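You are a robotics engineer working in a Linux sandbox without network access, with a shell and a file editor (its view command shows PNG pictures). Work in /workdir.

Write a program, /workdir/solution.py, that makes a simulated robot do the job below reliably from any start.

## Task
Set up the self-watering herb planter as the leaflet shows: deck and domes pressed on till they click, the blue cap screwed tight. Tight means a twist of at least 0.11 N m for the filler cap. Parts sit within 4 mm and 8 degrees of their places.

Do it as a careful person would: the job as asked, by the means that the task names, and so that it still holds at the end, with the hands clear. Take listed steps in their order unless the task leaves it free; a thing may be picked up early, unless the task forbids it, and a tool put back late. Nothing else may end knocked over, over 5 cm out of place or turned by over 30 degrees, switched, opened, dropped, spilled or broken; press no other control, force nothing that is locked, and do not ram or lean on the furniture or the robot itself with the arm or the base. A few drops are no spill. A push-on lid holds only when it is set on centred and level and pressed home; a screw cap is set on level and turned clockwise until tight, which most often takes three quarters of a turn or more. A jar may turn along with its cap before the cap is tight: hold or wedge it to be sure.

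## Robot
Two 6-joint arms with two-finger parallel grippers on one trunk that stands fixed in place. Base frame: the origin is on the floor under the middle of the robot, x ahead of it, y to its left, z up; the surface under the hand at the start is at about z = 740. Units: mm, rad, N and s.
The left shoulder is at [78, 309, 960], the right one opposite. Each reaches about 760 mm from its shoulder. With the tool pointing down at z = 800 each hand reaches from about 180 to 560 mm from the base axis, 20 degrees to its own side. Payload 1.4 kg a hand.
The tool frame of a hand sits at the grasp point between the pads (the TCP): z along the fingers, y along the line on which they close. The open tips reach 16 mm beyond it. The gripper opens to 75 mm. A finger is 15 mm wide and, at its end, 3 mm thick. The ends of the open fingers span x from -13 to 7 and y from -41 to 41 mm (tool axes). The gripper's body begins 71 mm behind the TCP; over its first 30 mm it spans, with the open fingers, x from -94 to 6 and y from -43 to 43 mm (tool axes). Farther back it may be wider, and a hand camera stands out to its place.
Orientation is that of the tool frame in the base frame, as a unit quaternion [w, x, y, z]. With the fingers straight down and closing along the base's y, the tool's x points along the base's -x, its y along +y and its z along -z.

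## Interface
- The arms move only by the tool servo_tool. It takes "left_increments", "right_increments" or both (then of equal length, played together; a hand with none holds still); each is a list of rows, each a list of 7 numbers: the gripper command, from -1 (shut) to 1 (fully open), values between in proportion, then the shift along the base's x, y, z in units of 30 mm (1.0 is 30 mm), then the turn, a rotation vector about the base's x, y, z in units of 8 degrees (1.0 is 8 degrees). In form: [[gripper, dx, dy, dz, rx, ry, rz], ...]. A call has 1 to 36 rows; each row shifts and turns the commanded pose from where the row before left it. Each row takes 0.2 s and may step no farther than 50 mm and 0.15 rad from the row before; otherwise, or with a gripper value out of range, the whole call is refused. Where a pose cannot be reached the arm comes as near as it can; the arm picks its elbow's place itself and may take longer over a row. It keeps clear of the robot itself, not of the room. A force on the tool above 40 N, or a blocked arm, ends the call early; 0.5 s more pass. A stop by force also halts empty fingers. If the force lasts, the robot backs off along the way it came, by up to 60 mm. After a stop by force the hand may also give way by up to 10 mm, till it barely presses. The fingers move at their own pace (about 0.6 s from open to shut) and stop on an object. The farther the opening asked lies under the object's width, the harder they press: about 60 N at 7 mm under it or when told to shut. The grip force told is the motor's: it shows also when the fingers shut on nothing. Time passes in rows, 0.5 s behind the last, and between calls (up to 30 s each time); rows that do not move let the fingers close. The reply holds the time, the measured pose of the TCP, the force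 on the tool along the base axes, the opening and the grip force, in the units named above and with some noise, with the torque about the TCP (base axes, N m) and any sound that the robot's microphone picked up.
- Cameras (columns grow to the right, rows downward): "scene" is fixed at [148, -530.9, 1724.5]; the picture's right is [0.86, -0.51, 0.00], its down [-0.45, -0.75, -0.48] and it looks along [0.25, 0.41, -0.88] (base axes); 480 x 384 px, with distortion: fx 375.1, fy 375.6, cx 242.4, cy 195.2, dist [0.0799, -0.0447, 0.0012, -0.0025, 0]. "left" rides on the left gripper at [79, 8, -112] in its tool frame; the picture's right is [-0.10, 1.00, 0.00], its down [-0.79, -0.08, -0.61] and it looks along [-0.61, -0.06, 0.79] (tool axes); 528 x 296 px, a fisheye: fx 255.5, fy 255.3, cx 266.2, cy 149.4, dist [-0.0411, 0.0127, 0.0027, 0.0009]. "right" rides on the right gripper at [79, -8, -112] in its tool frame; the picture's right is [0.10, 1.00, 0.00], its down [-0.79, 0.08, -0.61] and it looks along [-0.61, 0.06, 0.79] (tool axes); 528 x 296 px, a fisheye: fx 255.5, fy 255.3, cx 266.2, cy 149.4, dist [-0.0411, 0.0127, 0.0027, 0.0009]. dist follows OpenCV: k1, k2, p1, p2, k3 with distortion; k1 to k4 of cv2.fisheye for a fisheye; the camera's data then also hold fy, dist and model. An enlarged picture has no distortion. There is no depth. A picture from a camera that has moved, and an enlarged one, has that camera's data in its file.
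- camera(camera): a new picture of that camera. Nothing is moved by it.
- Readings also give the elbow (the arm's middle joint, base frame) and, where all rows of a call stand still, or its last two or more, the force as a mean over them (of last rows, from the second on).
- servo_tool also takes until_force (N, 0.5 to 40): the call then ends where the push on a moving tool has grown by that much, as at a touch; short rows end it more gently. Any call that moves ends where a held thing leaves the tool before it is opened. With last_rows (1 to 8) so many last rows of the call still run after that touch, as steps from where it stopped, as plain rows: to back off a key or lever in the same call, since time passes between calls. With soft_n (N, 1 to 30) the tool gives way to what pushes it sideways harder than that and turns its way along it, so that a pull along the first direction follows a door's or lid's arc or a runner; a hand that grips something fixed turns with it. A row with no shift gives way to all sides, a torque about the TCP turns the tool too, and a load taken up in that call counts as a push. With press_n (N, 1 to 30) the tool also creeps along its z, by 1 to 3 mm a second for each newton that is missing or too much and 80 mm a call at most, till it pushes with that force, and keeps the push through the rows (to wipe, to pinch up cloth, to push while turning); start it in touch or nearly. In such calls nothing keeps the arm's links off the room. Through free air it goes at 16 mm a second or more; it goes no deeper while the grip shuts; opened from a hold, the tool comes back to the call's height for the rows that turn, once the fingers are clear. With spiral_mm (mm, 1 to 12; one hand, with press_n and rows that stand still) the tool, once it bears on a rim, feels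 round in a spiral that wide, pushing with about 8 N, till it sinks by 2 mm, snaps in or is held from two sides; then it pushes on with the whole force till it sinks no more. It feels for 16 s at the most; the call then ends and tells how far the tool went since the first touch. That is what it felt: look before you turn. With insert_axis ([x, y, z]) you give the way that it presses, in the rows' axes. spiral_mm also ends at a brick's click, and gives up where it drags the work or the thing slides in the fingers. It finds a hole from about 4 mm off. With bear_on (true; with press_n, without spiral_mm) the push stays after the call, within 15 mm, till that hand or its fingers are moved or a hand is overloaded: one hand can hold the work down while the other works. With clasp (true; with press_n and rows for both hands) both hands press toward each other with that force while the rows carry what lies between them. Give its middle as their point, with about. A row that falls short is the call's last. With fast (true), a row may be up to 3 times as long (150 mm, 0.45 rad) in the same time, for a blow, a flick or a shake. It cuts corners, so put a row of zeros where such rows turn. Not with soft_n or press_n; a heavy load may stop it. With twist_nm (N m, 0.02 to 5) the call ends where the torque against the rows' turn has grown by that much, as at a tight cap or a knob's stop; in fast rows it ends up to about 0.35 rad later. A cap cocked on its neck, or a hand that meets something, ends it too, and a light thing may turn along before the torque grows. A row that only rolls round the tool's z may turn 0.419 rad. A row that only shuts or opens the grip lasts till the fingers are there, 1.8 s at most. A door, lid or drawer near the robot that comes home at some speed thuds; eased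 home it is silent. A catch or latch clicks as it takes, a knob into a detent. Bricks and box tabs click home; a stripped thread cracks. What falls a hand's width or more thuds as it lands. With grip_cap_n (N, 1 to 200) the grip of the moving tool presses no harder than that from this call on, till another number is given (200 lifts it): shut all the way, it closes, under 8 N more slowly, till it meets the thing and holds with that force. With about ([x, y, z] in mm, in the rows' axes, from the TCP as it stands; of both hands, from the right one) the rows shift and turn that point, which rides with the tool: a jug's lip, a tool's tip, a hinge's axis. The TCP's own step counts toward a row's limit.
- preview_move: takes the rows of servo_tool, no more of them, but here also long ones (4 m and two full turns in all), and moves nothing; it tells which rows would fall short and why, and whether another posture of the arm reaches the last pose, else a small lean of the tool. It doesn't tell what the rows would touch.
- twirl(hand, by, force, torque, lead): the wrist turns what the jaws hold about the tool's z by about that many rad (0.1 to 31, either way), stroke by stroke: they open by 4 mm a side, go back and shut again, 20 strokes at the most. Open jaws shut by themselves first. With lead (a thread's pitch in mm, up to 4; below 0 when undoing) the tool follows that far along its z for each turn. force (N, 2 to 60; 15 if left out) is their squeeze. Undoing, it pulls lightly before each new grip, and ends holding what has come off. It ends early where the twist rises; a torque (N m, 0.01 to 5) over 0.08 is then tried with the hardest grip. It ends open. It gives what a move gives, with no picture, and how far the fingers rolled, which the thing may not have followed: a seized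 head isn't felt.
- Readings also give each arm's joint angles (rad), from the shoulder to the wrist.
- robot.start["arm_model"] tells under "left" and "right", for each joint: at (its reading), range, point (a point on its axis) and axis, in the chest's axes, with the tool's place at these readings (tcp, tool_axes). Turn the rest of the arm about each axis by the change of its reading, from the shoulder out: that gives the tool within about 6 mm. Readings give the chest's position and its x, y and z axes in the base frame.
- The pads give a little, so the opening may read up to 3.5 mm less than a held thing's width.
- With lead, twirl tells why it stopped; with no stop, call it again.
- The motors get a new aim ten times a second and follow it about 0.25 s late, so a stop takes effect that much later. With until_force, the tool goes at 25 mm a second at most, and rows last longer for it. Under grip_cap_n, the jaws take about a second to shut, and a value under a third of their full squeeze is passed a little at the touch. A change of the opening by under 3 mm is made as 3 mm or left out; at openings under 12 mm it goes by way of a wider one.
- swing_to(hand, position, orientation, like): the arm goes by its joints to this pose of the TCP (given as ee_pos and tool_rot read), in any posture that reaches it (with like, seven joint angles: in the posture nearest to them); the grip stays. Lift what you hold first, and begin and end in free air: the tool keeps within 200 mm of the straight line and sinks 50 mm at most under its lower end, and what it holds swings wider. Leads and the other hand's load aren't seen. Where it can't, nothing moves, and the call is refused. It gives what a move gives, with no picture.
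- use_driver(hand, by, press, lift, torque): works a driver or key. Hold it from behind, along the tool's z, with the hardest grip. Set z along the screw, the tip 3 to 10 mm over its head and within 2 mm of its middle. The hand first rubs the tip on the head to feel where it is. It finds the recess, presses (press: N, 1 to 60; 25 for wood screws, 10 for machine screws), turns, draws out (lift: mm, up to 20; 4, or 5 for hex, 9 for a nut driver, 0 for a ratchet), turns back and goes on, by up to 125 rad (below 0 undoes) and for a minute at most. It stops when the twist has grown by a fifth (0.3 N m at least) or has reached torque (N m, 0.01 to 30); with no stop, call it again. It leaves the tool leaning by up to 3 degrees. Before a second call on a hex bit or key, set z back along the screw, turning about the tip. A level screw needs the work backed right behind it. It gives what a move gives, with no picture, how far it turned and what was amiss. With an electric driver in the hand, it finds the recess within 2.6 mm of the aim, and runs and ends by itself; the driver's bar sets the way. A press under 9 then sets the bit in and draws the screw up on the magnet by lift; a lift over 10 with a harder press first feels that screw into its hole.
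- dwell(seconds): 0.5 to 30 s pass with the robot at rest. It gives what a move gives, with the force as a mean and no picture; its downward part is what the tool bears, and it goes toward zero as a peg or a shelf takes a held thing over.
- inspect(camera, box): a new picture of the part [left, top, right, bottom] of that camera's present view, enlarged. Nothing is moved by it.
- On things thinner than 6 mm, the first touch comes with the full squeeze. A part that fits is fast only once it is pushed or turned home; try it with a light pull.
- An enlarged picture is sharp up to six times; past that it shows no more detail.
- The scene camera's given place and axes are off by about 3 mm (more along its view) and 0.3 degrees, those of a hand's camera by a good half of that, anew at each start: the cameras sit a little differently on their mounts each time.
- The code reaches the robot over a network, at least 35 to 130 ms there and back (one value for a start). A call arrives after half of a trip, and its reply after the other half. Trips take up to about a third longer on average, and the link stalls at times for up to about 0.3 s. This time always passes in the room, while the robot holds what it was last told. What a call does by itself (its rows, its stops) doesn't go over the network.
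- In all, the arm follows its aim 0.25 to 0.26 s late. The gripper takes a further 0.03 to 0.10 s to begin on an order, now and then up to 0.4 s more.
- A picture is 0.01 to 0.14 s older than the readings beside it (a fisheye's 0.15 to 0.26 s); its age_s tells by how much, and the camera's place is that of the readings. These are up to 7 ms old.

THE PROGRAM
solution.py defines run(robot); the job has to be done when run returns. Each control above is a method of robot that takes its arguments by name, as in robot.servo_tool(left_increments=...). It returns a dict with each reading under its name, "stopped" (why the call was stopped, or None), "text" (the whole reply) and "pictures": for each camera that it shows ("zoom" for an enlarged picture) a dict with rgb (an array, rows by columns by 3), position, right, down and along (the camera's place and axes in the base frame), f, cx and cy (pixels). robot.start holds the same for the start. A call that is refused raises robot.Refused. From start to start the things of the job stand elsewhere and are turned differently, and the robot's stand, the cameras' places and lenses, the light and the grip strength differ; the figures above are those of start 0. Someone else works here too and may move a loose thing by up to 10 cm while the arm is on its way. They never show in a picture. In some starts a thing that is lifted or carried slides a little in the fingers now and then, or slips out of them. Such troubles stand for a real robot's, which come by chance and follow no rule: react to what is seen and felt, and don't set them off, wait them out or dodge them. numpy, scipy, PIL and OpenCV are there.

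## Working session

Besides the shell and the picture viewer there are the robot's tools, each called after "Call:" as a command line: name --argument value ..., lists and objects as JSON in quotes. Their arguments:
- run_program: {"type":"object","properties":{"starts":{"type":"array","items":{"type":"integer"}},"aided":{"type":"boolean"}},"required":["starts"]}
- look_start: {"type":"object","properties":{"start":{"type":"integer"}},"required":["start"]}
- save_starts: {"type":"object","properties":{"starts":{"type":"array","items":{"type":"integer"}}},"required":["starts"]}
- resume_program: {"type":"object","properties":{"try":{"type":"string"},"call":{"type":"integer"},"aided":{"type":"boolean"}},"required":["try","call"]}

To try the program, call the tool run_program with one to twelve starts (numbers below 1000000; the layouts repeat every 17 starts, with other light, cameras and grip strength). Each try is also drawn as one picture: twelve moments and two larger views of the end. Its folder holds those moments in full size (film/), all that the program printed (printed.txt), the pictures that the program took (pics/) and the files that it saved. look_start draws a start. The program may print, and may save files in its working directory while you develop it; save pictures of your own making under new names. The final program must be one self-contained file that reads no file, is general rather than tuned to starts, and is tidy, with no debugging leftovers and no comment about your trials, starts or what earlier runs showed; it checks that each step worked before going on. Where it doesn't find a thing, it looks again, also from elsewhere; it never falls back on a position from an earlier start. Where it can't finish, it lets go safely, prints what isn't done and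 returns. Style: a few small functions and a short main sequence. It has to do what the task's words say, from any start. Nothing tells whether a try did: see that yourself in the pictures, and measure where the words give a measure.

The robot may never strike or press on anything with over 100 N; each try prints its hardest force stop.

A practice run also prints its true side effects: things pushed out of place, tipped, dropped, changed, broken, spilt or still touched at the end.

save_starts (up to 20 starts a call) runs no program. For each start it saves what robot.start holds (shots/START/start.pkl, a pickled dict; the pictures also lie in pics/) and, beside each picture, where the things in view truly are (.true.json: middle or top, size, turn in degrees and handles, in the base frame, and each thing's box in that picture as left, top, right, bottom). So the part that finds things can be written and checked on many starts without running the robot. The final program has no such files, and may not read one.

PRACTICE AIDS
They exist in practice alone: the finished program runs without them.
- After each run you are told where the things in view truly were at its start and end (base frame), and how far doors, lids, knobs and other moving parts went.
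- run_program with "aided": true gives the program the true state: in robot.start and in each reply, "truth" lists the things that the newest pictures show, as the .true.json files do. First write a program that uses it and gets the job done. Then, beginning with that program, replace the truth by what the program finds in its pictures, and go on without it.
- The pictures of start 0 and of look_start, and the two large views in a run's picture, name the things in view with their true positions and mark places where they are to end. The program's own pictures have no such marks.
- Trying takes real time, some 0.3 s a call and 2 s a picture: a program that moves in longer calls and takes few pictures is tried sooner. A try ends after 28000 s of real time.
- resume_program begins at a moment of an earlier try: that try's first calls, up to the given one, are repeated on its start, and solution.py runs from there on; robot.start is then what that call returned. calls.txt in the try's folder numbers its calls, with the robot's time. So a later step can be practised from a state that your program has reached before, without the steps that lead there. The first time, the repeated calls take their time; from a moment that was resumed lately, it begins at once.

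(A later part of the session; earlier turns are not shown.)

```bash
cd /workdir && cat src/g_plan.py src/h_bench.py
```

```text
# ---------------------------------------------------------------- keeping clear

class Thing:
    """Something at a pose on another thing, in a hand (on an arm) or in the room (on nothing)."""

    def __init__(self, kind, local, on=None, mouth=0.0):
        self.kind, self.local, self.on, self.mouth = kind, local, on, mouth
        self.fitted = False

    @property
    def place(self):
        return self.local if self.on is None else self.on.place @ self.local

    @place.setter
    def place(self, frame):
        self.local = frame if self.on is None else inv(self.on.place) @ frame

    def hand_to(self, other):
        frame, self.on = self.place, other
        self.place = frame


def post(top, radius, x=0.0, y=0.0):
    return x, y, top, 0, 0, radius, 0


def crate(top, a, b, x=0.0, y=0.0, slope=0.0):
    return x, y, top, a, b, 0, slope


# Each thing as upright blocks that the hand has to keep off.
BLOCKS = {
    "room": [crate(0, 2000, 2000), crate(120, 166, 600), crate(600, 100, 80)],
    "leaflet": [crate(140, 212, 72, 0, 72, 1.88)],
    "rack": [crate(RACK_Z, 45, 22), crate(RACK_Z + 14, 11, 8)],
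    "trough": [crate(RIM, 150, 1.5, 0, 58.5), crate(RIM, 150, 1.5, 0, -58.5), crate(RIM, 1.5, 60, 148.5),
               crate(RIM, 1.5, 60, -148.5), crate(FLOOR, 150, 60), post(28, 14, *FLOAT_XY),
               *(post(20, 9.5, x, CUP_Y) for x in CUP_X)],
    "deck": [crate(DECK_TOP, 150, 60), crate(34, 35, 4, *FIN_XY), post(24, 13, *NECK_XY),
             *(crate(26, 10.4, 6.9, x, SLOT_Y) for x in CUP_X)],
    "wick": [post(40, 5)], "float": [post(17, 9), post(82, 3)], "cup": [post(31, 25), post(43, 20)],
    "pellet": [post(47, 16)], "dome": [post(45, 24)], "cap": [post(15, 16)],
    **{name: [crate(44, 18, 2.5)] for name in MARKERS},
}


def blocks_of(things):
    return np.array([(*apply(thing.place, block[:3]), yaw_of(thing.place), *block[3:])
                     for thing in things for block in BLOCKS[thing.kind]], np.float32)


def clearances(points, blocks):
    """Distances from points to each block."""
    x, y, z, yaw, a, b, radius, slope = blocks.T
    dx, dy, dz = (points[..., k, None].astype(np.float32) - middle for k, middle in enumerate((x, y, z)))
    along, across = dx * np.cos(yaw) + dy * np.sin(yaw), dy * np.cos(yaw) - dx * np.sin(yaw)
    side = np.sqrt(np.maximum(np.abs(along) - a, 0) ** 2 + np.maximum(np.abs(across) - b, 0) ** 2) - radius
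    above = (dz - slope * np.clip(across, -b, b)) / np.hypot(1, slope)
    return np.sqrt(np.maximum(side, 0) ** 2 + np.maximum(above, 0) ** 2)


@cache
def hand_balls(opening):
    """The hand as balls (x, y, z, radius) in the tool's axes."""
    balls = [(86, -9, -121, 13), (86, 9, -121, 13), (55, 0, -130, 6), (25, 0, -135, 6)]
    balls += [(-44, 0, z, 40) for z in (-140, -190, -240)]
    balls += [(x, y, z, 6) for x in np.linspace(-88, 0, 6) for y in np.linspace(-44, 44, 6) for z in (-68, -100)
              if z > -70 or abs(y) > 40 or x in (0, -88)]
    heights, backs, thicknesses = np.array(FINGER[::-1]).T
    for z in np.linspace(16, -62, 11):
        back, thick = np.interp(z, heights, backs), np.interp(z, heights, thicknesses)
        section = [(x, thick) for x in np.linspace(back, 6.5, int(2.8 - back / 11))] + [(back, 0), (6.5, 0)]
        balls += [(x, side * (opening / 2 + y), z, 0) for x, y in section for side in (1, -1)]
    balls = np.array(balls, float)
    balls[:, 3] += 0.03 * norm(balls[:, :3] - (0, 0, 16), axis=1)
    return balls


def part_balls(kind, local=np.eye(4)):
    points = SHAPES[kind].points[::len(SHAPES[kind].points) // 40 + 1]
    if kind == "deck":
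        points = np.array([(x, y, 0) for x in np.linspace(-150, 150, 21) for y in np.linspace(-60, 60, 9)])
    return np.c_[apply(local, points), np.zeros(len(points))]


def room_for(frames, balls, blocks):
    """For each pose of a set of balls their least distance to each block that is near."""
    points = balls[:, :3] @ np.swapaxes(frames[..., :3, :3], -1, -2) + frames[..., None, :3, 3]
    reach = norm(balls[:, :3], axis=1).max() + 40
    near = clearances(frames[..., :3, 3].reshape(-1, 3), blocks).min(0) < reach
    return (clearances(points, blocks[near | (np.arange(len(blocks)) == 0)]) - balls[:, 3, None].astype(np.float32)).min(-2)


def way_to(arm, goal, balls, blocks):
    """Joint angles, and speeds for them, of a way to a pose that stays well clear of all blocks."""
    def legs(tool):
        rise = max(TABLE + 135 - apply(tool, balls[:, :3])[:, 2].min(), 0)
        outward = (tool[:3, 3] - arm.base[:3, 3]) * (1, 1, 0)
        shifts = [UP * height + outward / norm(outward) * reach for height in (0, rise / 2, rise, rise + 50)
                  for reach in (0, -40, 40, -80, -130, 90)]
        found = [(norm(shift), arm.line(pose(shift) @ tool, start=tool)) for shift in shifts]
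        return [(length, leg) for length, leg in found if np.isfinite(leg).all() and leg[-1, 2] > min(leg[0, 2], 0.9) - 0.01]

    start, last = arm.joints, arm.solve(goal)
    if np.isnan(last).any():
        raise Trouble(f"the {arm.side} arm does not reach")
    outs, ins = legs(arm.place) or [(0, start[None])], legs(goal)
    best = (-np.inf,)
    for _, out, back in sorted(((a + b, out, back) for a, out in outs for b, back in ins), key=lambda way: way[0])[:250]:
        middle = np.linspace(out[-1], back[-1], int(np.abs(out[-1] - back[-1]).max() / 0.07) + 2)
        path = np.vstack([start, out[1::2], middle, back[-2::-2], last])
        tools = arm.forward(path)
        room = room_for(tools, balls, blocks).min(-1)
        gone = np.r_[0, np.cumsum(norm(np.diff(tools[:, :3, 3], axis=0), axis=1))]
        wanted = np.minimum(np.minimum(room[0] + 0.2 * gone, room[-1] + 0.2 * (gone[-1] - gone)), 28)
        spare = min((room - 0.85 * wanted).min(), 0)
        best = max(best, (spare, path, np.clip(room * 1.2, 14, 40)), key=lambda way: way[0])
        if spare == 0:
            break
    trace("way", best[0])  # DEV
    return best[1], best[2]


# ---------------------------------------------------------------- choosing grasps

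LIFT = 18.0
TILTS = rad(np.array([-45, -30, -15, 0, 10, 20, 28, 35, 41, 47, 52, 57, 62]))
# Where the fingers may take a part: x, y, height of their tips, heading, and the part's width there.
HANDLES = {
    "wick": [(0, 0, 21, 0, 10), (0, 0, 29, 0, 10)], "float": [(0, 0, 56, 0, 6)], "cup": [(0, 0, 33, 0, 40)],
    "pellet": [(0, 0, 31, 0, 32), (0, 0, 38, 0, 32)], "dome": [(0, 0, 16, 0, 48), (0, 0, 26, 0, 48)],
    "cap": [(0, 0, 3.5, 0, 32), (0, 0, 8, 0, 32)],
    "deck": [(CUP_X[1], SLOT_Y, 15, 90, 20.8), (*FIN_XY, 16, -90, 70), (*FIN_XY, 16, 0, 8), (*FIN_XY, 16, 180, 8)],
    **{name: [(0, 0, 26, 90, 36), (0, 0, 26, -90, 36), (0, 0, 28, 0, 5), (0, 0, 28, 180, 5)] for name in MARKERS},
}


class Grasp:
    """The pose of an arm's tool in the axes of the part that it takes."""

    def __init__(self, arm, kind, handle, tilt):
        x, y, height, heading, self.width = handle
        self.arm, self.tilt, slant = arm, tilt, np.sin(tilt)
        self.short = height > HANDLES[kind][0][2] + 3
        tips = tool_pose((x, y, height + (6.75 - 5 * abs(slant)) * abs(slant)), rad(heading), tilt)
        self.hold = tips @ pose((0.5 - 5 * slant, 0, -16))

    def backed(self, tools, share=1.0):
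        """Where the hand waits and looks before it goes to the tool poses; steeply above them where room is short."""
        back, up = (5, 35) if self.short else (40, 20)
        return raised(tools @ pose((0, 0, -back * share)), up * share)

    def strain(self, places, mouth, spare, blocks):
        """What speaks against the grasp with the part at each of the places: reach, slant, things in the way."""
        tools = places @ self.hold
        stages = np.array([raised(tools, mouth + LIFT), tools, *(self.backed(raised(tools, mouth), u) for u in (0.5, 1))])
        joints = self.arm.solve(stages)
        limits = np.minimum(joints - LOW, HIGH - joints).min(0)
        bend = joints[..., 2].min(0) - 0.24
        cost = 1.5 * (1 - np.cos(self.tilt)) + 0.3 * self.short + 2 * np.maximum(1.05 - bend, 0) ** 2
        cost += 15 * (np.maximum(0.22 - limits, 0) ** 2).sum(1) + joints[1, :, 4:] ** 2 @ (0.2, 0.03)
        fine = (bend > 0.3) & (limits > 0.04).all(1)
        if fine.any():
            room = room_for(stages[1:, fine], hand_balls(min(self.width + spare, OPEN)), blocks).min(0)
            cost[fine] += (np.maximum(1 - room / 14, 0) ** 2).sum(1) + 4 * np.maximum(2 - room, 0).sum(1)
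        return np.where(fine, cost, np.inf)


def spins(kind):
    """The turns about its own axis that make no difference to a part."""
    return spin(2, rad(np.arange(0, 360, 10 if SHAPES[kind].round else 360)))


def best_turns(grasps, spot, blocks, taking):
    """For each grasp the least strain at a spot, and the turn of the part that has it."""
    turns = spins(spot.kind)
    costs = np.array([grasp.strain(spot.place @ turns, spot.mouth, 20 if taking else 8, blocks) for grasp in grasps])
    return costs.min(1), turns[costs.argmin(1)]


def next_move(arms, thing, goal, rests, blocks):
    """The first of the cheapest series of moves that brings a thing to its goal, by way of rests if need be.

    Gives the grasp and the spot to go to; both the thing's and the spot's axes are turned to suit the grasp."""
    grasps = [Grasp(arm, thing.kind, handle, tilt) for arm in arms for handle in HANDLES[thing.kind] for tilt in TILTS]
    spots = [thing, goal]
    options = [best_turns(grasps, spot, blocks, spot is thing) for spot in spots]
    if (options[0][0] + options[1][0]).min() > options[0][0].min() + options[1][0].min() + 1.2:
        spots += rests
        options += [best_turns(grasps, spot, blocks, True) for spot in rests]
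    costs = np.array([option[0] for option in options])
    moves = (costs[:, None] + costs).min(2) + 1.0
    to_go = np.where(np.arange(len(spots)) == 1, 0, np.inf)
    for _ in range(3):
        to_go[2:] = np.minimum(to_go, (moves + to_go).min(1))[2:]
    k = (moves[0] + to_go).argmin()
    trace("plan", thing.kind, moves[0, k] + to_go[k], k)  # DEV
    if moves[0, k] + to_go[k] > 30:
        raise Trouble(f"no way to bring the {thing.kind} to its place")
    chosen = (costs[0] + costs[k]).argmin()
    for n in (0, k):
        spots[n].local = spots[n].local @ options[n][1][chosen]
    return grasps[chosen], spots[k]


# ---------------------------------------------------------------- the bench

COUNTS = {"wick": 3, "float": 1, "cup": 3, "pellet": 3, "dome": 3, "cap": 1, **dict.fromkeys(MARKERS, 1)}
# Places to look from and to wait at, as Arm.around takes them.
LOOKOUTS = ((35, 330, 990, 0, 10), (40, 340, 940, 0, -22), (35, 440, 900, 0, 0), (28, 510, 910, 45, 25),
            (48, 510, 915, -45, 30), (40, 430, 900, -15, 42), (60, 430, 920, -65, 5), (10, 420, 900, 60, 10),
            (-5, 490, 920, 0, 22), (-5, 330, 930, 0, 0), (-5, 340, 930, 0, -25), (-35, 400, 930, 0, 10))
PARKED = (-35, 290, 1000)
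ROUGHLY, NEARLY = (15, 15, 6, 0.03, 0.03, 0.05), (4, 4, 3, 0.015, 0.015, 0.02)


def levelled(frame, height):
    return pose((*frame[:2, 3], height), yaw=yaw_of(frame))


class Bench:
    """The arms and all that is known of the table."""

    def __init__(self, robot):
        self.robot, self.arms = robot, [Arm(robot, side) for side in HANDS]
        self.things = [Thing("room", pose((0, 0, TABLE)))]
        self.trough = self.deck = self.wood = self.active = self.deck_home = None
        self.views, self.chance = [], np.random.default_rng(0)

    def loose(self, kind):
        return [thing for thing in self.things if thing.kind == kind and not thing.fitted]

    def held(self, arm):
        return [thing for thing in self.things if thing.on is arm]

    def blocks(self, *but):
        return blocks_of([thing for thing in self.things if thing.on not in self.arms and thing not in but])

    def travel(self, arm, goal):
        """Takes a hand through free air to a pose; the other one first gets out of the way."""
        if self.active not in (arm, None):
            self.park(self.active)
        self.active = arm
        balls = np.vstack([hand_balls(round(max(arm.opening, arm.opening_asked)))]
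                          + [part_balls(thing.kind, thing.local) for thing in self.held(arm)])
        for _ in range(3):
            if arm.follow(*way_to(arm, goal, balls, self.blocks())):
                return
        raise Trouble(f"the {arm.side} arm was stopped on its way")

    def park(self, arm):
        self.travel(arm, arm.around(*PARKED))
        self.active = None

    def look(self, arm, at=None):
        """A picture from a hand's camera, enlarged around some points if any are given."""
        if at is None:
            view = View(self.robot.camera(camera=arm.side)["pictures"][arm.side], self.wood)
            self.wood = view.wood
        else:
            pixels = project(arm.lens, apply(inv(arm.camera), at))
            half = np.clip(np.ptp(pixels, axis=0).max() / 2 + 14, 45, 140)
            size = np.array(arm.lens["rgb"].shape[1::-1])
            middle = np.clip((pixels.min(0) + pixels.max(0)) / 2, half, size - half)
            box = np.r_[middle - half, middle + half].round().astype(int).tolist()
            view = View(self.robot.inspect(camera=arm.side, box=box)["pictures"]["zoom"], self.wood, True)
        view.camera, view.hiders = arm.camera, own_fingers(arm.mount, arm.opening)
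        return view

    def look_at(self, arm, thing):
        return self.look(arm, apply(thing.place, SHAPES[thing.kind].points))

    def sight(self, views, thing, doubt, span=10.0, slide=0.0, least=0.5):
        """Corrects a thing's pose by pictures from one place; tells whether it was there."""
        camera, is_planter = views[0].camera, thing is self.trough and self.deck.on is thing
        hiders = views[0].hiders + [
            (solid, inv(camera) @ other.place) for other in self.things
            if other.kind in SHAPES and other is not thing and not (is_planter and other is self.deck)
            and norm(other.place[:3, 3] - thing.place[:3, 3]) < SHAPES[other.kind].radius + SHAPES[thing.kind].radius + 110
            for solid in SHAPES[other.kind].covers]
        shape = SHAPES["planter" if is_planter else thing.kind]
        guess = inv(camera) @ thing.place
        seen, share, _ = best_fit(views, shape, [guess], doubt, hiders, span, slide)
        trace("sighted", views, "planter" if is_planter else thing.kind, guess, seen, share, hiders, doubt, span, slide)  # DEV
        if share > least:
            thing.place = camera @ seen
        return share > least

    def look_round(self, scatter):
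        """Looks at the table from many places with each hand, never twice from quite the same."""
        looks = []
        for arm in self.arms:
            arm.opening_asked = OPEN
            for lookout in LOOKOUTS:
                goal = arm.around(*(lookout + scatter * self.chance.uniform((-8, -25, 0, -15, -8), (8, 0, 40, 15, 8))))
                if np.isfinite(arm.solve(goal)).all():
                    self.travel(arm, goal)
                    looks.append((arm, arm.reading - arm.slack, self.look(arm)))
                    trace("view", arm.side, arm.reading, arm.slack, arm.seen_mount, looks[-1][2].lens)  # DEV
        return looks

    def survey(self):
        """Finds trough, deck and leaflet, and on the way learns how far the arms' readings are off."""
        looks = []
        for arm in self.arms:
            self.park(arm)
        for attempt in range(3):
            looks += self.look_round(attempt)
            for arm in self.arms:
                arm.seen_mount = find_mount([view for by, _, view in looks if by is arm], arm.seen_mount)
            places = find_oblongs(self.arms, looks)
            if len(places) == 2:
                break
        else:
            raise Trouble("trough or deck is nowhere to be seen")
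        for arm, joints, view in looks:
            view.camera = arm.forward(joints + arm.offsets) @ arm.mount
        self.views = [view for _, _, view in looks]
        self.trough, self.deck = Thing("trough", places["trough"]), Thing("deck", places["deck"])
        self.deck_home = places["deck"]
        self.things += [self.trough, self.deck, Thing("leaflet", find_leaflet(self.views))]
        self.take_stock()
        self.things += [Thing("rack", raised(marker.place, -RACK_Z)) for kind in MARKERS for marker in self.loose(kind)]

    def take_stock(self):
        """Lists the loose parts that the latest pictures show."""
        free = table_top(self.views) & (clearances(at_height(GRID, 1), blocks_of(
            [thing for thing in self.things if thing.kind in ("trough", "deck", "leaflet")])).min(-1) > 3)
        self.things = [thing for thing in self.things if thing.kind not in COUNTS or thing.fitted]
        found = [(score, kind, place) for kind in COUNTS
                 for place, score in peaks(sum(evidence(view, kind) for view in self.views) * free, 2 * BULK[kind][3] + 8)]
        for score, kind, place in sorted(found, key=lambda item: -item[0]):
            taken = any(norm(thing.place[:2, 3] - place) < BULK[thing.kind][2] + BULK[kind][2]
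                        for thing in self.things if thing.kind in COUNTS)
            if not taken and sum(thing.kind == kind for thing in self.things) < COUNTS[kind]:
                self.things.append(Thing(kind, pose((*place, TABLE))))
                trace("stock", kind, place, score)  # DEV
        markers = [thing for kind in MARKERS for thing in self.loose(kind)]
        row = max((a.place[:2, 3] - b.place[:2, 3] for a in markers for b in markers), key=lambda way: -way[1], default=None)
        for marker in markers:
            marker.place = pose(marker.place[:3, 3] + UP * RACK_Z, yaw=np.arctan2(row[1], row[0]) if row.any() else -np.pi / 2)
            marker.mouth = 14.0

    def search(self):
        self.views = [view for _, _, view in self.look_round(1)]
        self.take_stock()
```

```bash
cd /workdir && cat src/i_handle.py src/z_main.py dev/trace.py dev/off.py dev/sh.py; cat /tmp/f.py /tmp/pl.py; nproc; free -g
```

```text
# ---------------------------------------------------------------- taking and putting

SQUEEZE = {"deck": 200}


def spot_part(bench, arm, thing):
    """Finds a part that should be before the hand; tells whether it is where it was thought to be."""
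    expected, view = thing.place, bench.look(arm)
    if thing.on is bench.deck:
        bench.sight([view], bench.deck, ROUGHLY, 14, 30)
    found = bench.sight([view], thing, ROUGHLY, 12, 35)
    if not found and thing.kind in BULK:
        near = norm(GRID - expected[:2, 3], axis=-1) < 130
        for place, _ in peaks(evidence(view, thing.kind) * near, 20)[:3]:
            thing.place = pose((*place, expected[2, 3]), yaw=yaw_of(expected))
            others = [other for other in bench.loose(thing.kind) if other is not thing]
            if all(norm(other.place[:2, 3] - place) > 18 for other in others) and bench.sight([view], thing, ROUGHLY, 10):
                found = True
                break
    if not found:
        trace("say", "lost", thing.kind, expected[:3, 3])  # DEV
        thing.place = expected
        bench.search()
        return False
    if norm(thing.place[:2, 3] - expected[:2, 3]) > 18:
        trace("say", "moved", thing.kind, expected[:3, 3], thing.place[:3, 3])  # DEV
        thing.place = levelled(thing.place, expected[2, 3])
        return False
    if thing.kind != "deck":
        bench.sight([bench.look_at(arm, thing)], thing, NEARLY, 12)
    trace("say", "spot", thing.kind, gap(expected, thing.place) * (1, 1, 1, 57, 57, 57))  # DEV
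    return True


def take(bench, thing, grasp):
    """Picks up a part; tells whether that worked."""
    arm = grasp.arm
    arm.opening_asked = min(grasp.width + 20, OPEN)
    bench.travel(arm, grasp.backed(raised(thing.place @ grasp.hold, thing.mouth)))
    if not spot_part(bench, arm, thing):
        return False
    for attempt in range(3):
        goal = thing.place @ grasp.hold
        arm.glide(grasp.backed(goal, 0.35), goal)
        bench.sight([bench.look(arm) if thing.kind == "deck" else bench.look_at(arm, thing)], thing, NEARLY, 14)
        miss = (inv(arm.place) @ thing.place @ grasp.hold)[:3, 3]
        trace("say", "  at", attempt, miss)  # DEV
        if abs(miss[2]) < 2.5 and norm(miss[:2]) < 4:
            break
    if norm(miss[:2]) > 0.8:
        arm.trim(arm.place[:3, :3] @ miss, arm.place[:3, :2].T)
    arm.grip(0, SQUEEZE.get(thing.kind, 20))
    trace("say", "  grip", arm.opening, arm.reply[arm.side + "_gripper_force"], (inv(arm.place) @ thing.place @ grasp.hold)[:3, 3])  # DEV
    if not -4.5 < arm.opening - grasp.width < 3:
        let_go(arm, grasp)
        return False
    thing.hand_to(arm)
    thing.local[1, 3] -= (thing.local @ grasp.hold)[1, 3]
    arm.glide(raised(arm.place, thing.mouth + LIFT))
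    return True


def let_go(arm, grasp, mouth=0.0):
    arm.relax()
    arm.grip(max(arm.opening, grasp.width) + 9)
    arm.glide(grasp.backed(raised(arm.place, mouth), 0.3), grasp.backed(raised(arm.place, mouth)))


def see_both(bench, arm, thing, spot, first):
    """Looks at the held part and at what it is to go onto."""
    if arm.opening < 2:
        raise Dropped
    wide = bench.look(arm)
    views = [wide] if thing.kind == "deck" else [bench.look_at(arm, thing)]
    if not bench.sight(views, thing, (2, 2, 2.5, 0.04, 0.04, 0.02), 14):
        if not bench.sight(views, thing, (8, 8, 10, 0.25, 0.25, 0.05), 30, 40):
            trace("say", "  held not seen")  # DEV
    base = spot.on
    if base is not None:
        root = base if base.on is None else bench.trough
        if first:
            root.place = levelled(root.place, TABLE)
        if not bench.sight([wide], root, ROUGHLY if first else NEARLY, 14 if first else 8, 35 * first):
            trace("say", "  base not seen")  # DEV
        if base is not root and not first:
            bench.sight(views, base, (1.5, 1.5, 1, 0.01, 0.01, 0.01), 8)


def put(bench, thing, grasp, spot):
    """Sets the held part down on a spot, or into it; tells whether it went all the way."""
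    arm = grasp.arm

    def over(height):
        return raised(spot.place, height) @ inv(thing.local)

    def miss():
        return (inv(spot.place) @ thing.place)[:3, 3]

    bench.travel(arm, grasp.backed(over(spot.mouth), 0.8))
    see_both(bench, arm, thing, spot, True)
    trace("say", "  held", gap(inv(grasp.hold), thing.local) * (1, 1, 1, 57, 57, 57))  # DEV
    for attempt in range(4):
        arm.glide(over(spot.mouth + LIFT), over(spot.mouth + 5), speed=9)
        for _ in range(3):
            before = miss()
            see_both(bench, arm, thing, spot, False)
            trace("say", "  over", before, miss(), np.degrees(lean(spot.place, thing.place)))  # DEV
            if norm(miss()[:2]) > 0.6:
                arm.trim(-spot.place[:3, :3] @ miss(), spot.place[:3, :2].T)
            if norm(before - miss()) < 2.5 or spot.mouth == 0:
                break
        arm.glide(over(0), speed=5, push=4.0)
        trace("say", "  down", miss())  # DEV
        if miss()[2] < 2.5 or spot.mouth == 0:
            break
    thing.on, thing.local, thing.mouth = spot.on, spot.local, spot.mouth
    let_go(arm, grasp)


def bring(bench, kind, goal):
    """Brings a part of that kind to its goal, setting it down on the way where one grasp will not do."""
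    thing = None
    for _ in range(10):
        if thing not in bench.things:
            if not bench.loose(kind):
                bench.search()
                continue
            thing = min(bench.loose(kind), key=lambda other: norm(other.place[:2, 3] - goal.place[:2, 3]))
        grasp, spot = next_move(bench.arms, thing, goal, rests_for(bench, thing), bench.blocks(thing))
        trace("say", "==", kind, thing.place[:3, 3], grasp.arm.side, round(np.degrees(grasp.tilt)), grasp.width, "to", spot.place[:3, 3], TR[-1][2])  # DEV
        try:
            if take(bench, thing, grasp):
                put(bench, thing, grasp, spot)
                if spot is goal:
                    return thing
        except Dropped:
            trace("say", "DROPPED")  # DEV
            bench.things.remove(thing)
            bench.search()
    raise Trouble(f"the {kind} would not go to its place")


def rests_for(bench, thing):
    """Where a part may be set down for a new grasp."""
    kind, home = thing.kind, bench.deck_home
    if kind == "deck":
        spots = [Thing(kind, pose((x, y, 0)) @ home @ pose(yaw=rad(angle + end)))
                 for x in (0, 25) for y in (0, 40) for angle in (-24, -12, 0, 12, 24) for end in (0, 180)]
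    elif kind in MARKERS:
        spots = [Thing(kind, pose((x, SLOT_Y, TOP), yaw=end), bench.trough, 14.0) for x in CUP_X for end in (0, np.pi)]
    elif bench.deck.fitted:
        spots = [Thing(kind, home @ pose((x, y, 0))) for x in (-120, -60, 0, 60, 120) for y in (-30, 30)]
    else:
        spots = [Thing(kind, pose((x, y, DECK_TOP)), bench.deck)
                 for x, y in ((-65, -22), (5, -22), (75, -15), (78, 30), (-65, 38), (-133, 30), (-133, -25))]
    others = blocks_of([other for other in bench.things if other is not thing and other.kind != "room"
                        and (other.kind not in ("trough", "deck") or kind == "deck")])
    return [spot for spot in spots if room_for(spot.place[None], part_balls(kind), others).min() > 8]


# ---------------------------------------------------------------- the job

def fit(bench, kind, position, mouth, on=None):
    thing = bring(bench, kind, Thing(kind, pose(position), on or bench.trough, mouth))
    thing.fitted = True
    return thing


def run(robot):
    bench = Bench(robot)
    try:
        bench.survey()
        for x in CUP_X:
            fit(bench, "wick", (x, CUP_Y, FLOOR), 14)
        fit(bench, "float", (*FLOAT_XY, FLOOR), 22)
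        fit(bench, "deck", (0, 0, DECK_Z), 23)
        bench.park(bench.active)
    except Trouble as trouble:
        print("Not done:", trouble)
    finally:  # DEV
        dump()  # DEV
import pickle, time as _t
np.set_printoptions(precision=1,suppress=True,linewidth=220)
TR=[]; PICS=[]; LOG=[]
def plog(*a): LOG.append(' '.join(map(str,a)))
def trace(tag,*a):
    if tag=='sent':
        arm=a[0]; x=[l for l in arm.reply['text'].split('\n') if not l.startswith(('left_','right_','chest','time','right joints','left joints','stops so far'))]
        if x: plog('   >',arm.side,' | '.join(x)[:260])
        TR.append((tag,arm.side,arm.reply['time'],arm.reading.copy(),arm.reply.get('truth')))
    elif tag=='follow':
        arm,path,way,free=a; TR.append((tag,arm.side,path,way,free,arm.joints,arm.bias.copy(),arm.friction.copy()))
    elif tag=='sighted':
        views,kind,guess,seen,share,hiders,doubt,span,slide=a
        names={id(so):(k,i) for k,sh in SHAPES.items() for i,so in enumerate(sh.covers)}; names.update({id(so):('f',i) for i,so in enumerate(FINGER_PIECES+[PALM])})
        for v in views:
            if not hasattr(v,'n'): v.n=len(PICS); PICS.append((dict(v.lens,rgb=cv2.imencode('.png',v.lens['rgb'])[1]),v.wood,v.camera))
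        TR.append((tag,[v.n for v in views],kind,guess,seen,share,[(names[id(so)],f) for so,f in hiders],doubt,span,slide))
        plog(f'      ~{views[0].n} {kind} {share:.2f}',gap(np.eye(4),inv(guess)@seen)*(1,1,1,57,57,57))
    else: TR.append((tag,*a))
    if tag=='way' and a[0]<-1: plog('   way',round(float(a[0]),1))
    if tag=='stock': plog('   stock',a[0],a[1],round(float(a[2]),1))
    if tag=='say': plog(*[np.round(x,2) if isinstance(x,(float,np.floating)) else x for x in a])
def dump(): open('log.txt','w').write('\n'.join(LOG)+'\n'); pickle.dump(TR,open('trace.pkl','wb')); pickle.dump(PICS,open('pics.pkl','wb'))
import sys,re,ast
for f in sorted(__import__('glob').glob('/workdir/src/[a-y]*.py')): exec(compile(open(f).read(),f,'exec'))
exec(open('/workdir/dev/trace.py').read()); exec(open('/workdir/dev/dbg.py').read())
class FR:
    start=pickle.load(open('/workdir/shots/0/start.pkl','rb'))
KIND={'planter trough':'trough','planter deck':'deck','clay wick':'wick','plant cup':'cup','peat pellet':'pellet','seed dome':'dome','level float':'float','basil marker':'basil','mint marker':'mint','thyme marker':'thyme','filler cap':'cap'}
def truth(s):
    t=json.load(open(f'/workdir/shots/{s%17}/pics/000_scene.true.json'))['things']
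    return [(KIND[x['name']],pose((*x['centre'][:2],x['foot_top_z'][0]),yaw=rad(x['yaw']))) for x in t]
def views(run,s):
    arms={h:Arm(FR,h) for h in HANDS}; out=[]; wood=None
    for t in pickle.load(open(f'/workdir/runs/{run}_start{s}/trace.pkl','rb')):
        if t[0]=='view':
            a=arms[t[1]]; a.mount=t[4]; v=View(t[5],wood); wood=v.wood; out.append((a,t[2]-t[3],v))
    return list(arms.values()),out
S11=(0,19,3,22,7,26,10,28,32)
def caled(s,run='011'):
    arms,L=views(run,s); P,C=pickle.load(open(f'/tmp/cal{s}.pkl','rb'))
    for a,c in zip(arms,C): a.offsets,a.mount,a.true_base=c
    for a,q,v in L: v.camera=a.forward(q+a.offsets)@a.mount; v.hiders=own_fingers(a.mount,OPEN)
    return arms,[v for a,q,v in L],P
def sights(run,s):
    P=pickle.load(open(f'/workdir/runs/{run}_start{s}/pics.pkl','rb')); out=[]; V={}
    def view(n):
        if n not in V:
            l,w,c=P[n]; V[n]=View(dict(l,rgb=cv2.imdecode(l['rgb'],1)),w,True); V[n].camera=c; V[n].n=n
        return V[n]
    class S:
        views=property(lambda self:[view(n) for n in self.ns])
        hiders=property(lambda self:[((FINGER_PIECES+[PALM] if k=='f' else SHAPES[k].covers)[i],f) for (k,i),f in self.h])
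    for t in pickle.load(open(f'/workdir/runs/{run}_start{s}/trace.pkl','rb')):
        if t[0]=='sighted':
            o=S(); _,o.ns,o.kind,o.guess,o.seen,o.share,o.h,o.doubt,o.span,o.slide=t; o.n=o.ns[0]; out.append(o)
    return out
# usage: sh.py run start cols size n n n ...
exec(open('/workdir/dev/off.py').read())
run,s,cols,size,*ns=sys.argv[1:]; S=sights(run,s); ims=[]; size=int(size)
for n in map(int,ns):
    L=[o for o in S if o.n==n]; v=L[0].views[0]; k=size/v.size[1]; im=cv2.resize(v.lens['rgb'],None,fx=k,fy=k,interpolation=cv2.INTER_AREA if k<1 else cv2.INTER_CUBIC)
    for o in {o.kind:o for o in L}.values():
        for u in ((edge_points(v,SHAPES[o.kind],o.seen,o.hiders,7/k)[1]+.5)*k).astype(int): im[u[1],u[0]]=(255,0,255) if o.kind!='wick' else (0,0,255)
    ims.append(im[::-1,::-1])
rows=[np.hstack(ims[i:i+int(cols)]) for i in range(0,len(ims),int(cols))]; show(rows,1)
exec(open('/workdir/dev/off.py').read())
np.set_printoptions(precision=0,formatter={'float':lambda x:'%4.0f'%x})
T=[t for t in pickle.load(open(f'/workdir/runs/{sys.argv[1]}_start{sys.argv[2]}/trace.pkl','rb')) if t[0]=='follow']
for t in T[int(sys.argv[3]):int(sys.argv[4])]:
    _,side,path,way,free,q,bias,fr=t; print(side[0],'F' if free else ' ',np.clip((path[-1]-path[max(len(path)-4,0)])*1000,-99,99),(q-path[-1])*1000,bias*1000,fr*1000 if len(path)>8 else '', 'q',q[1:4]*57)
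exec(open('/workdir/dev/off.py').read())
import time
arms=[Arm(FR,h) for h in HANDS]
for s in map(int,sys.argv[1:]):
    t0=time.time(); T=[Thing(k,p) for k,p in truth(s)]; d={t.kind:t for t in T}; tr,deck=d['trough'],d['deck']
    T+=[Thing('room',pose((0,0,TABLE)))]+[Thing('rack',raised(d[m].place,-8)) for m in MARKERS if m in d]
    home=deck.place; o=f'{s}:'
    steps=[('wick',(x,8,6)) for x in CUP_X]+[('float',(*FLOAT_XY,6)),('deck',(0,0,DECK_Z))]+[('cup',(x,8,40)) for x in CUP_X]+[('pellet',(x,8,56)) for x in CUP_X]+[('dome',(x,8,71)) for x in CUP_X]+[(m,(x,SLOT_Y,TOP)) for m,x in zip(MARKERS,CUP_X)][::-1 if yaw_of(tr.place)>0 else 1]
    for k,p in steps:
        c=[t for t in T if t.kind==k and not t.fitted]
        if not c: continue
        th=c[0]; goal=Thing(k,pose(p),tr,dict(wick=14,float=22,deck=23,cup=28,pellet=27,dome=19).get(k,14)); B=blocks_of([t for t in T if t is not th]); o+=f' {k[:2]}'
        if k=='deck': rests=[Thing(k,pose((x,y,0))@home@pose(yaw=rad(a+e))) for x in(0,25) for y in(0,40) for a in(-24,-12,0,12,24) for e in(0,180)]
        elif k in MARKERS: rests=[Thing(k,pose((x,SLOT_Y,TOP),yaw=e),tr,14) for m,x in zip(MARKERS,CUP_X) for e in(0,np.pi) if not(m in d and d[m].fitted)]
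        elif deck.fitted: rests=[Thing(k,home@pose((x,y,0))) for x in(-120,-60,0,60,120) for y in(-30,30)]
        else: rests=[Thing(k,pose((x,y,12)),deck) for x,y in((-65,-22),(5,-22),(75,-15),(78,30),(-65,38),(-133,30),(-133,-25))]
        if k=='deck': rests=[r for r in rests if room_for(raised(r.place,.1)[None],part_balls(k),B[B[:,2]>741]).min()>8]
        try:
            for n in range(4):
                g,sp=next_move(arms,th,goal,rests,B)
                if n==0: o+=f'{TR[-1][2]:.1f}'
                o+=f'{g.arm.side[0].upper()}{np.degrees(g.tilt):.0f}'+(f'w{g.width:.0f}' if not SHAPES[k].round else 'h'*g.short)
                th.on,th.local=sp.on,sp.local
                if sp is goal: break
        except Trouble: o+=f'FAIL{th.place[:2,3]}'
        th.on,th.local,th.fitted=tr,goal.local,True
    print(re.sub(r' ..[12]\.\d\S*','',o),round(time.time()-t0))
2
               total        used        free      shared  buff/cache   available
Mem:               3           0           3           0           0           3
Swap:              0           0           0
```

View /workdir/start0/pics/000_scene.png

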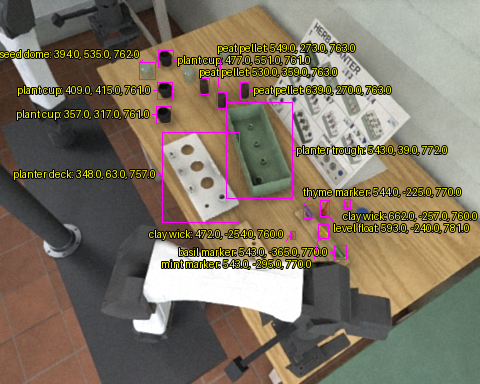

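```bash
cd /workdir && ls runs/013_start0 runs/013_start0/film | head -40; grep -v stock runs/013_start0/log.txt | head -120; cat dev/dbg.py; head -c 1500 runs/013_start0/calls.txt
```

```text
runs/013_start0:
calls.txt
film
film.png
log.txt
pics
pics.pkl
printed.txt
solution.py
trace.pkl

runs/013_start0/film:
00_0s.png
01_20s.png
02_47s.png
03_67s.png
04_104s.png
05_130s.png
06_166s.png
07_198s.png
08_235s.png
09_277s.png
10_344s.png
11_394s.png
== wick [ 660. -264.  740.] right 35 10 to [328.1 -15.5 752. ] 3.31
      ~0 wick 1.00 [ 5.5 -1.  -0.4 -0.  -0.1 -0. ]
      ~1 wick 0.99 [-2.8  0.2  2.8 -0.2 -1.4 -0.2]
spot wick [ 2.7 -0.8  2.4 -0.2 -1.4 -0.2]
      ~2 wick 0.77 [-1.9 -1.1  2.   0.   0.1 -0. ]
  at 0 [ 1.2 -0.3 -2.2]
  grip 8.7 32.8 [-1.6  0.4 -1.8]
      ~3 wick 0.86 [ 0.9  0.3  1.  -0.5  0.1  0. ]
      ~4 deck 0.98 [ 1.   0.8  0.6  0.4 -0.  -0.1]
  held [-3.3  0.5 -2.   0.2 -0.4  0.2]
      ~5 wick 0.40 [0.  0.  0.1 0.6 0.  0. ]
      ~5 wick 0.54 [ 3.7  0.2 -2.3  0.6  7.   0. ]
      ~6 deck 0.96 [-0.8 -1.5  0.1 -0.3  0.2  0.4]
  over [ 1.2 -0.6  5. ] [ 5.  -1.5  2.8] 6.8
  down [-5.8 -1.1 -0.7]
== wick [327.9 -15.9 752.5] left 28 10 to [578.3 127.6 746. ] 1.65
      ~7 deck 1.00 [-1.5  1.5  0.1  0.  -0.3 -0.2]
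      ~7 wick 1.00 [12.1 -9.1 -6.2  0.3 -0.  -0.2]
      ~8 wick 0.63 [-5.4  0.7  4.9 -0.4 -0.1 -0.1]
spot wick [-1.4 -8.9 -0.8 -0.5  0.  -0.4]
      ~9 wick 0.10 [-1.2  0.6 -1.7 -0.  -0.  -0. ]
  at 0 [-0.4 -1.4 -0.4]
  grip 8.7 35.4 [ 1.8 -0.4 -0.8]
      ~10 wick 0.87 [-3.1  0.4  2.1 -0.5 -0.4  0.1]
      ~11 trough 0.95 [ 2.2 -0.7  0.9 -0.1  0.  -0.1]
  held [ 3.9  0.5 -4.3  0.3  0.2 -0.1]
      ~12 wick 0.59 [ 0.1 -0.   0.1  0.1 -0.1  0. ]
      ~13 trough 0.94 [-3.   1.2  0.7  0.4 -0.1  0.3]
  over [ 1.6 -1.3 22.1] [ 0.6 -4.3 21.7] 0.39
  down [-0.8  0.1 -0.8]
== wick [ 468. -260.  740.] right 35 10 to [559.3  61.1 747.6] 2.22
      ~14 wick 0.96 [ 4.7  0.  -0.5 -0.7 -0.1 -0. ]
      ~15 wick 1.00 [-1.8  0.3  1.9  0.3 -1.2 -0.1]
spot wick [ 2.8  0.8  1.5 -0.1 -1.4 -0.1]
      ~16 wick 0.73 [-1.7  0.2  1.   0.2  0.3 -0. ]
  at 0 [-1.   1.5 -1.1]
  grip 8.7 36.8 [ 2.4  0.9 -1.6]
      ~17 wick 0.88 [-2.   0.1  1.3 -0.5  0.3 -0. ]
      ~18 trough 0.73 [2.  2.5 1.5 0.  0.2 0. ]
  held [ 3.8  0.2 -4.1  0.2  1.2 -0.4]
      ~19 wick 0.69 [ 0.2  0.1  0.2  0.1  0.7 -0. ]
      ~20 trough 0.90 [-1.5 -3.3  0.2  0.4 -0.3 -0.1]
  over [ 4.1 -1.  25.3] [ 5.2 -4.6 25.2] 0.39
      ~21 wick 0.73 [-0.3 -0.   0.2 -0.1  0.5 -0. ]
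      ~22 trough 0.92 [-1.6  0.7  0.   0.1  0.4  0.1]
  over [ 1.6 -0.5 28.1] [-0.1 -1.  28. ] 1.99
  down [-1.5  0.2  9.8]
      ~23 wick 0.57 [ 0.3  0.1 -0.4  0.2  0.6 -0. ]
      ~24 trough 0.75 [ 1.5 -0.4 -0.   0.1 -0.2 -0.1]
  over [-1.7 -2.2 17. ] [ 0.1 -1.5 16.8] 1.1
  down [-0.   1.   9.2]
      ~25 wick 0.49 [ 0.2  0.1 -0.3  0.2 -0.2 -0. ]
      ~25 wick 0.55 [ 7.9  0.2 -2.3 -0.   3.4  0. ]
      ~26 trough 0.69 [ 0.1  0.3  0.2 -0.1  0.   0. ]
  over [-0.6 -1.9 16.2] [ 7.1 -1.4 13.7] 3.45
      ~27 wick 0.50 [-0.3 -0.   0.  -0.1 -0.1 -0. ]
      ~27 wick 0.55 [ 0.1 -0.  -0.  -0.1 -0.8 -0. ]
      ~28 trough 0.69 [-1.   0.7  0.3  0.2  0.2  0.1]
  over [ 6.1 -1.  13.1] [ 5.1 -1.3 12.7] 3.09
  down [ 5.9  1.  -1.6]
== wick [ 304. -328.  740.] right 28 10 to [540.5  -5.8 748.1] 1.76
      ~29 wick 1.00 [ 7.9  0.5 -4.3 -0.2 -0.1  0. ]
      ~30 wick 0.96 [-4.1  0.2  4.3  0.2 -1.  -0. ]
spot wick [ 3.1 -2.4  0.  -0.8 -0.7 -0. ]
      ~31 wick 0.66 [ 3.4 -1.4 -1.5 -0.3  0.3 -0. ]
  at 0 [-6.1  1.5  0.8]
      ~32 wick 0.76 [-4.2 -0.9  3.1  0.1 -1.1 -0. ]
  at 1 [ 1.5  1.7 -6. ]
      ~33 wick 0.69 [-0.7  0.1  0.8  0.  -0.   0. ]
  at 2 [-0.7  2.5 -1. ]
  grip 8.7 38.4 [ 1.5 -1.4 -1.3]
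      ~34 wick 0.88 [-3.   0.9  1.9  0.7 -0.1  0. ]
      ~35 trough 0.82 [ 0.6  0.   1.9  0.8  0.3 -0.2]
  held [ 3.3  0.4 -4.5 -0.   0.1  0.1]
      ~36 wick 0.87 [ 1.  -0.  -0.7 -0.1 -0.2  0. ]
      ~37 trough 0.79 [ 0.7 -2.1 -0.3 -0.4 -0.2  0.1]
  over [ 2.4 -1.6 23.6] [ 5.1 -2.6 23.1] 1.13
  down [ 1.3  0.2 10.6]
      ~38 wick 0.66 [ 0.5  0.1 -0.4  0.2  0.   0. ]
      ~39 trough 0.84 [ 0.5  0.6  0.1  0.1 -0.1 -0.2]
  over [ 1.9 -0.2 19.1] [ 2.5  0.4 18.5] 0.51
  down [-0.1  1.2 -1.8]
== float [ 592. -248.  740.] right 28 6 to [484.1 -64.2 747.5] 1.35
      ~40 float 1.00 [ 6.5  3.7 -5.8 -0.6  2.2 -0.3]
      ~41 float 0.95 [-2.7  0.2  2.7 -0.   0.5  0. ]
spot float [ 3.2  4.5 -3.  -1.1  2.6 -0.3]
      ~42 float 0.91 [-2.2 -2.2  1.6  0.3 -0.8  0.1]
  at 0 [ 1.6 -2.  -2.1]
  grip 5.0 20.0 [ 1.   0.7 -1.6]
      ~43 float 0.94 [-0.2 -0.5  3.3 -0.8 -3.9 -0. ]
      ~44 trough 0.64 [ 1.4  2.6  1.1  0.1  0.1 -0.1]
  held [-1.6  0.6 -4.1 -0.4 -5.  -0.5]
      ~45 float 0.76 [ 1.4 -0.  -2.3 -0.2  2.2 -0. ]
      ~46 trough 0.56 [-1.2 -2.9  0.2  0.2 -0.2  0.2]
  over [ 1.4  0.5 29. ] [ 4.  -2.2 26.3] 1.73
      ~47 float 0.74 [ 0.2 -0.1 -0.4 -0.1  0.5 -0. ]
      ~48 trough 0.60 [-1.3  1.3  0.8  0.   0.3  0.1]
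  over [ 0.   1.2 25.9] [-1.7  1.4 25.2] 3.23
      ~49 float 0.78 [ 0.1  0.1 -0.1  0.1  0.3  0. ]
      ~50 trough 0.67 [ 1.  -1.3 -0.4  0.4 -0.2 -0. ]
  over [ 2.3  0.2 25.8] [ 4.2 -0.  25.9] 2.96
  down [2.4 0.4 3.6]
      ~51 float 0.76 [-0.   0.  -0.1  0.1 -0.1 -0. ]
      ~52 trough 0.63 [ 0.8  1.4 -0.1 -0.6  0.1 -0.3]
  over [ 2.1 -2.8 25.8] [ 1.7 -1.5 25.8] 0.47
      ~53 float 0.84 [-0.4 -0.1  0.2 -0.2 -0.1  0. ]
      ~54 trough 0.58 [-0.3  2.4  0.2  0.1  0.2  0.1]
  over [-0.8 -0.  25. ] [-3.2  1.4 25.5] 0.41
      ~55 float 0.72 [-0.6  0.1  0.5  0.3 -0.6  0. ]
      ~56 trough 0.57 [ 1.  -1.4 -0.4 -0.1 -0.1  0. ]
  over [ 1.9  0.3 26.8] [ 2.9  0.3 27.6] 1.37
  down [ 0.4  1.7 -4.5]
== deck [347.8  59.9 740.8] left 0 20.8 to [371.9  98.6 740. ] 2.34
      ~57 deck 1.00 [-1.4 -1.7 -0.1 -0.1  0.2  0.1]
spot deck [-1.6  1.5 -0.1  0.2  0.1  0.1]
      ~58 deck 0.87 [ 0.4 -0.6 -0.1  0.1 -0.2 -0.1]
  at 0 [ 0.6 -0.2 -0.9]
  grip 20.7 60.1 [ 0.7 -0.1 -0.7]
      ~59 deck 0.92 [-0.2 -0.2  0.4 -0.   0.1 -0. ]
  held [ 1.  -0.1 -1.1  0.1  0.   0.3]
import pickle, json, glob
np.set_printoptions(precision=2,suppress=True,linewidth=220)
def overlay(view,items,hiders=(),im=None):
    im=view.lens['rgb'].copy() if im is None else im
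    for shape,placed in items:
        pts,px,n,c,r=edge_points(view,shape,placed,hiders)
        for u in px.round().astype(int): im[u[1],u[0]]=(255,0,255)
    return im
def show(ims,n,fn='/workdir/m.png',s=1):
    h=max(i.shape[0] for i in ims);w=max(i.shape[1] for i in ims); W=np.zeros((h*((len(ims)+n-1)//n),w*n,3),np.uint8)
    for k,i in enumerate(ims): W[h*(k//n):h*(k//n)+i.shape[0],w*(k%n):w*(k%n)+i.shape[1]]=i
    cv2.imwrite(fn,cv2.resize(W[:,:,::-1],None,fx=s,fy=s,interpolation=cv2.INTER_AREA))
def rpose(r,h):
    w,x,y,z=r[h+'_tool_rot']; return pose(r[h+'_ee_pos'],Rotation.from_quat([x,y,z,w]).as_matrix())
1 2.8 s servo_tool
2 5.7 s servo_tool
3 9.6 s servo_tool
4 9.7 s camera
5 12.3 s servo_tool
6 12.3 s camera
7 15.5 s servo_tool
8 15.5 s camera
9 19.5 s servo_tool
10 19.6 s camera
11 22.4 s servo_tool
12 22.4 s camera
13 25.8 s servo_tool
14 25.9 s camera
15 29.8 s servo_tool
16 29.9 s camera
17 34.0 s servo_tool
18 34.1 s camera
19 36.9 s servo_tool
20 36.9 s camera
21 39.9 s servo_tool
22 40.0 s camera
23 42.5 s servo_tool
24 46.5 s servo_tool
25 46.5 s camera
26 49.1 s servo_tool
27 49.2 s camera
28 52.4 s servo_tool
29 52.4 s camera
30 56.4 s servo_tool
31 56.5 s camera
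32 59.2 s servo_tool
33 59.3 s camera
34 62.5 s servo_tool
35 62.5 s camera
36 66.5 s servo_tool
37 66.6 s camera
38 70.6 s servo_tool
39 70.6 s camera
40 73.4 s servo_tool
41 73.4 s camera
42 76.4 s servo_tool
43 76.5 s camera
44 96.9 s servo_tool
45 96.9 s camera
46 97.0 s inspect
47 99.9 s servo_tool
48 99.9 s inspect
49 102.0 s servo_tool
50 104.1 s servo_tool
51 106.7 s servo_tool
52 111.4 s servo_tool
53 111.4 s camera
54 111.5 s inspect
55 114.4 s servo_tool
56 114.5 s camera
57 114.5 s inspect
58 116.7 s servo_tool
59 120.7 s servo_tool
60 121.4 s servo_tool
61 122.4 s servo_tool
62 125.2 s servo_tool
63 130.1 s servo_tool
64 134.7 s servo_tool
65 134.7 s camera
66 135.0 s inspect
67 138.0 s servo_tool
68 138.0 s inspect
69 140.1 s servo_tool
70 142.2 s servo_tool
71 144.8 s servo_tool
72 148.6 s servo_tool
73 148.7 s camera
74 148.7 s inspect
75 151.9 s servo_tool
76 151.9 s camera
77 152.0 s ins
```

```bash
cd /workdir && OMP_NUM_THREADS=1 python dev/sh.py 013 0 5 250 2 3 5 8 9 19 25 33 43 45
```

```text
(no output)
```

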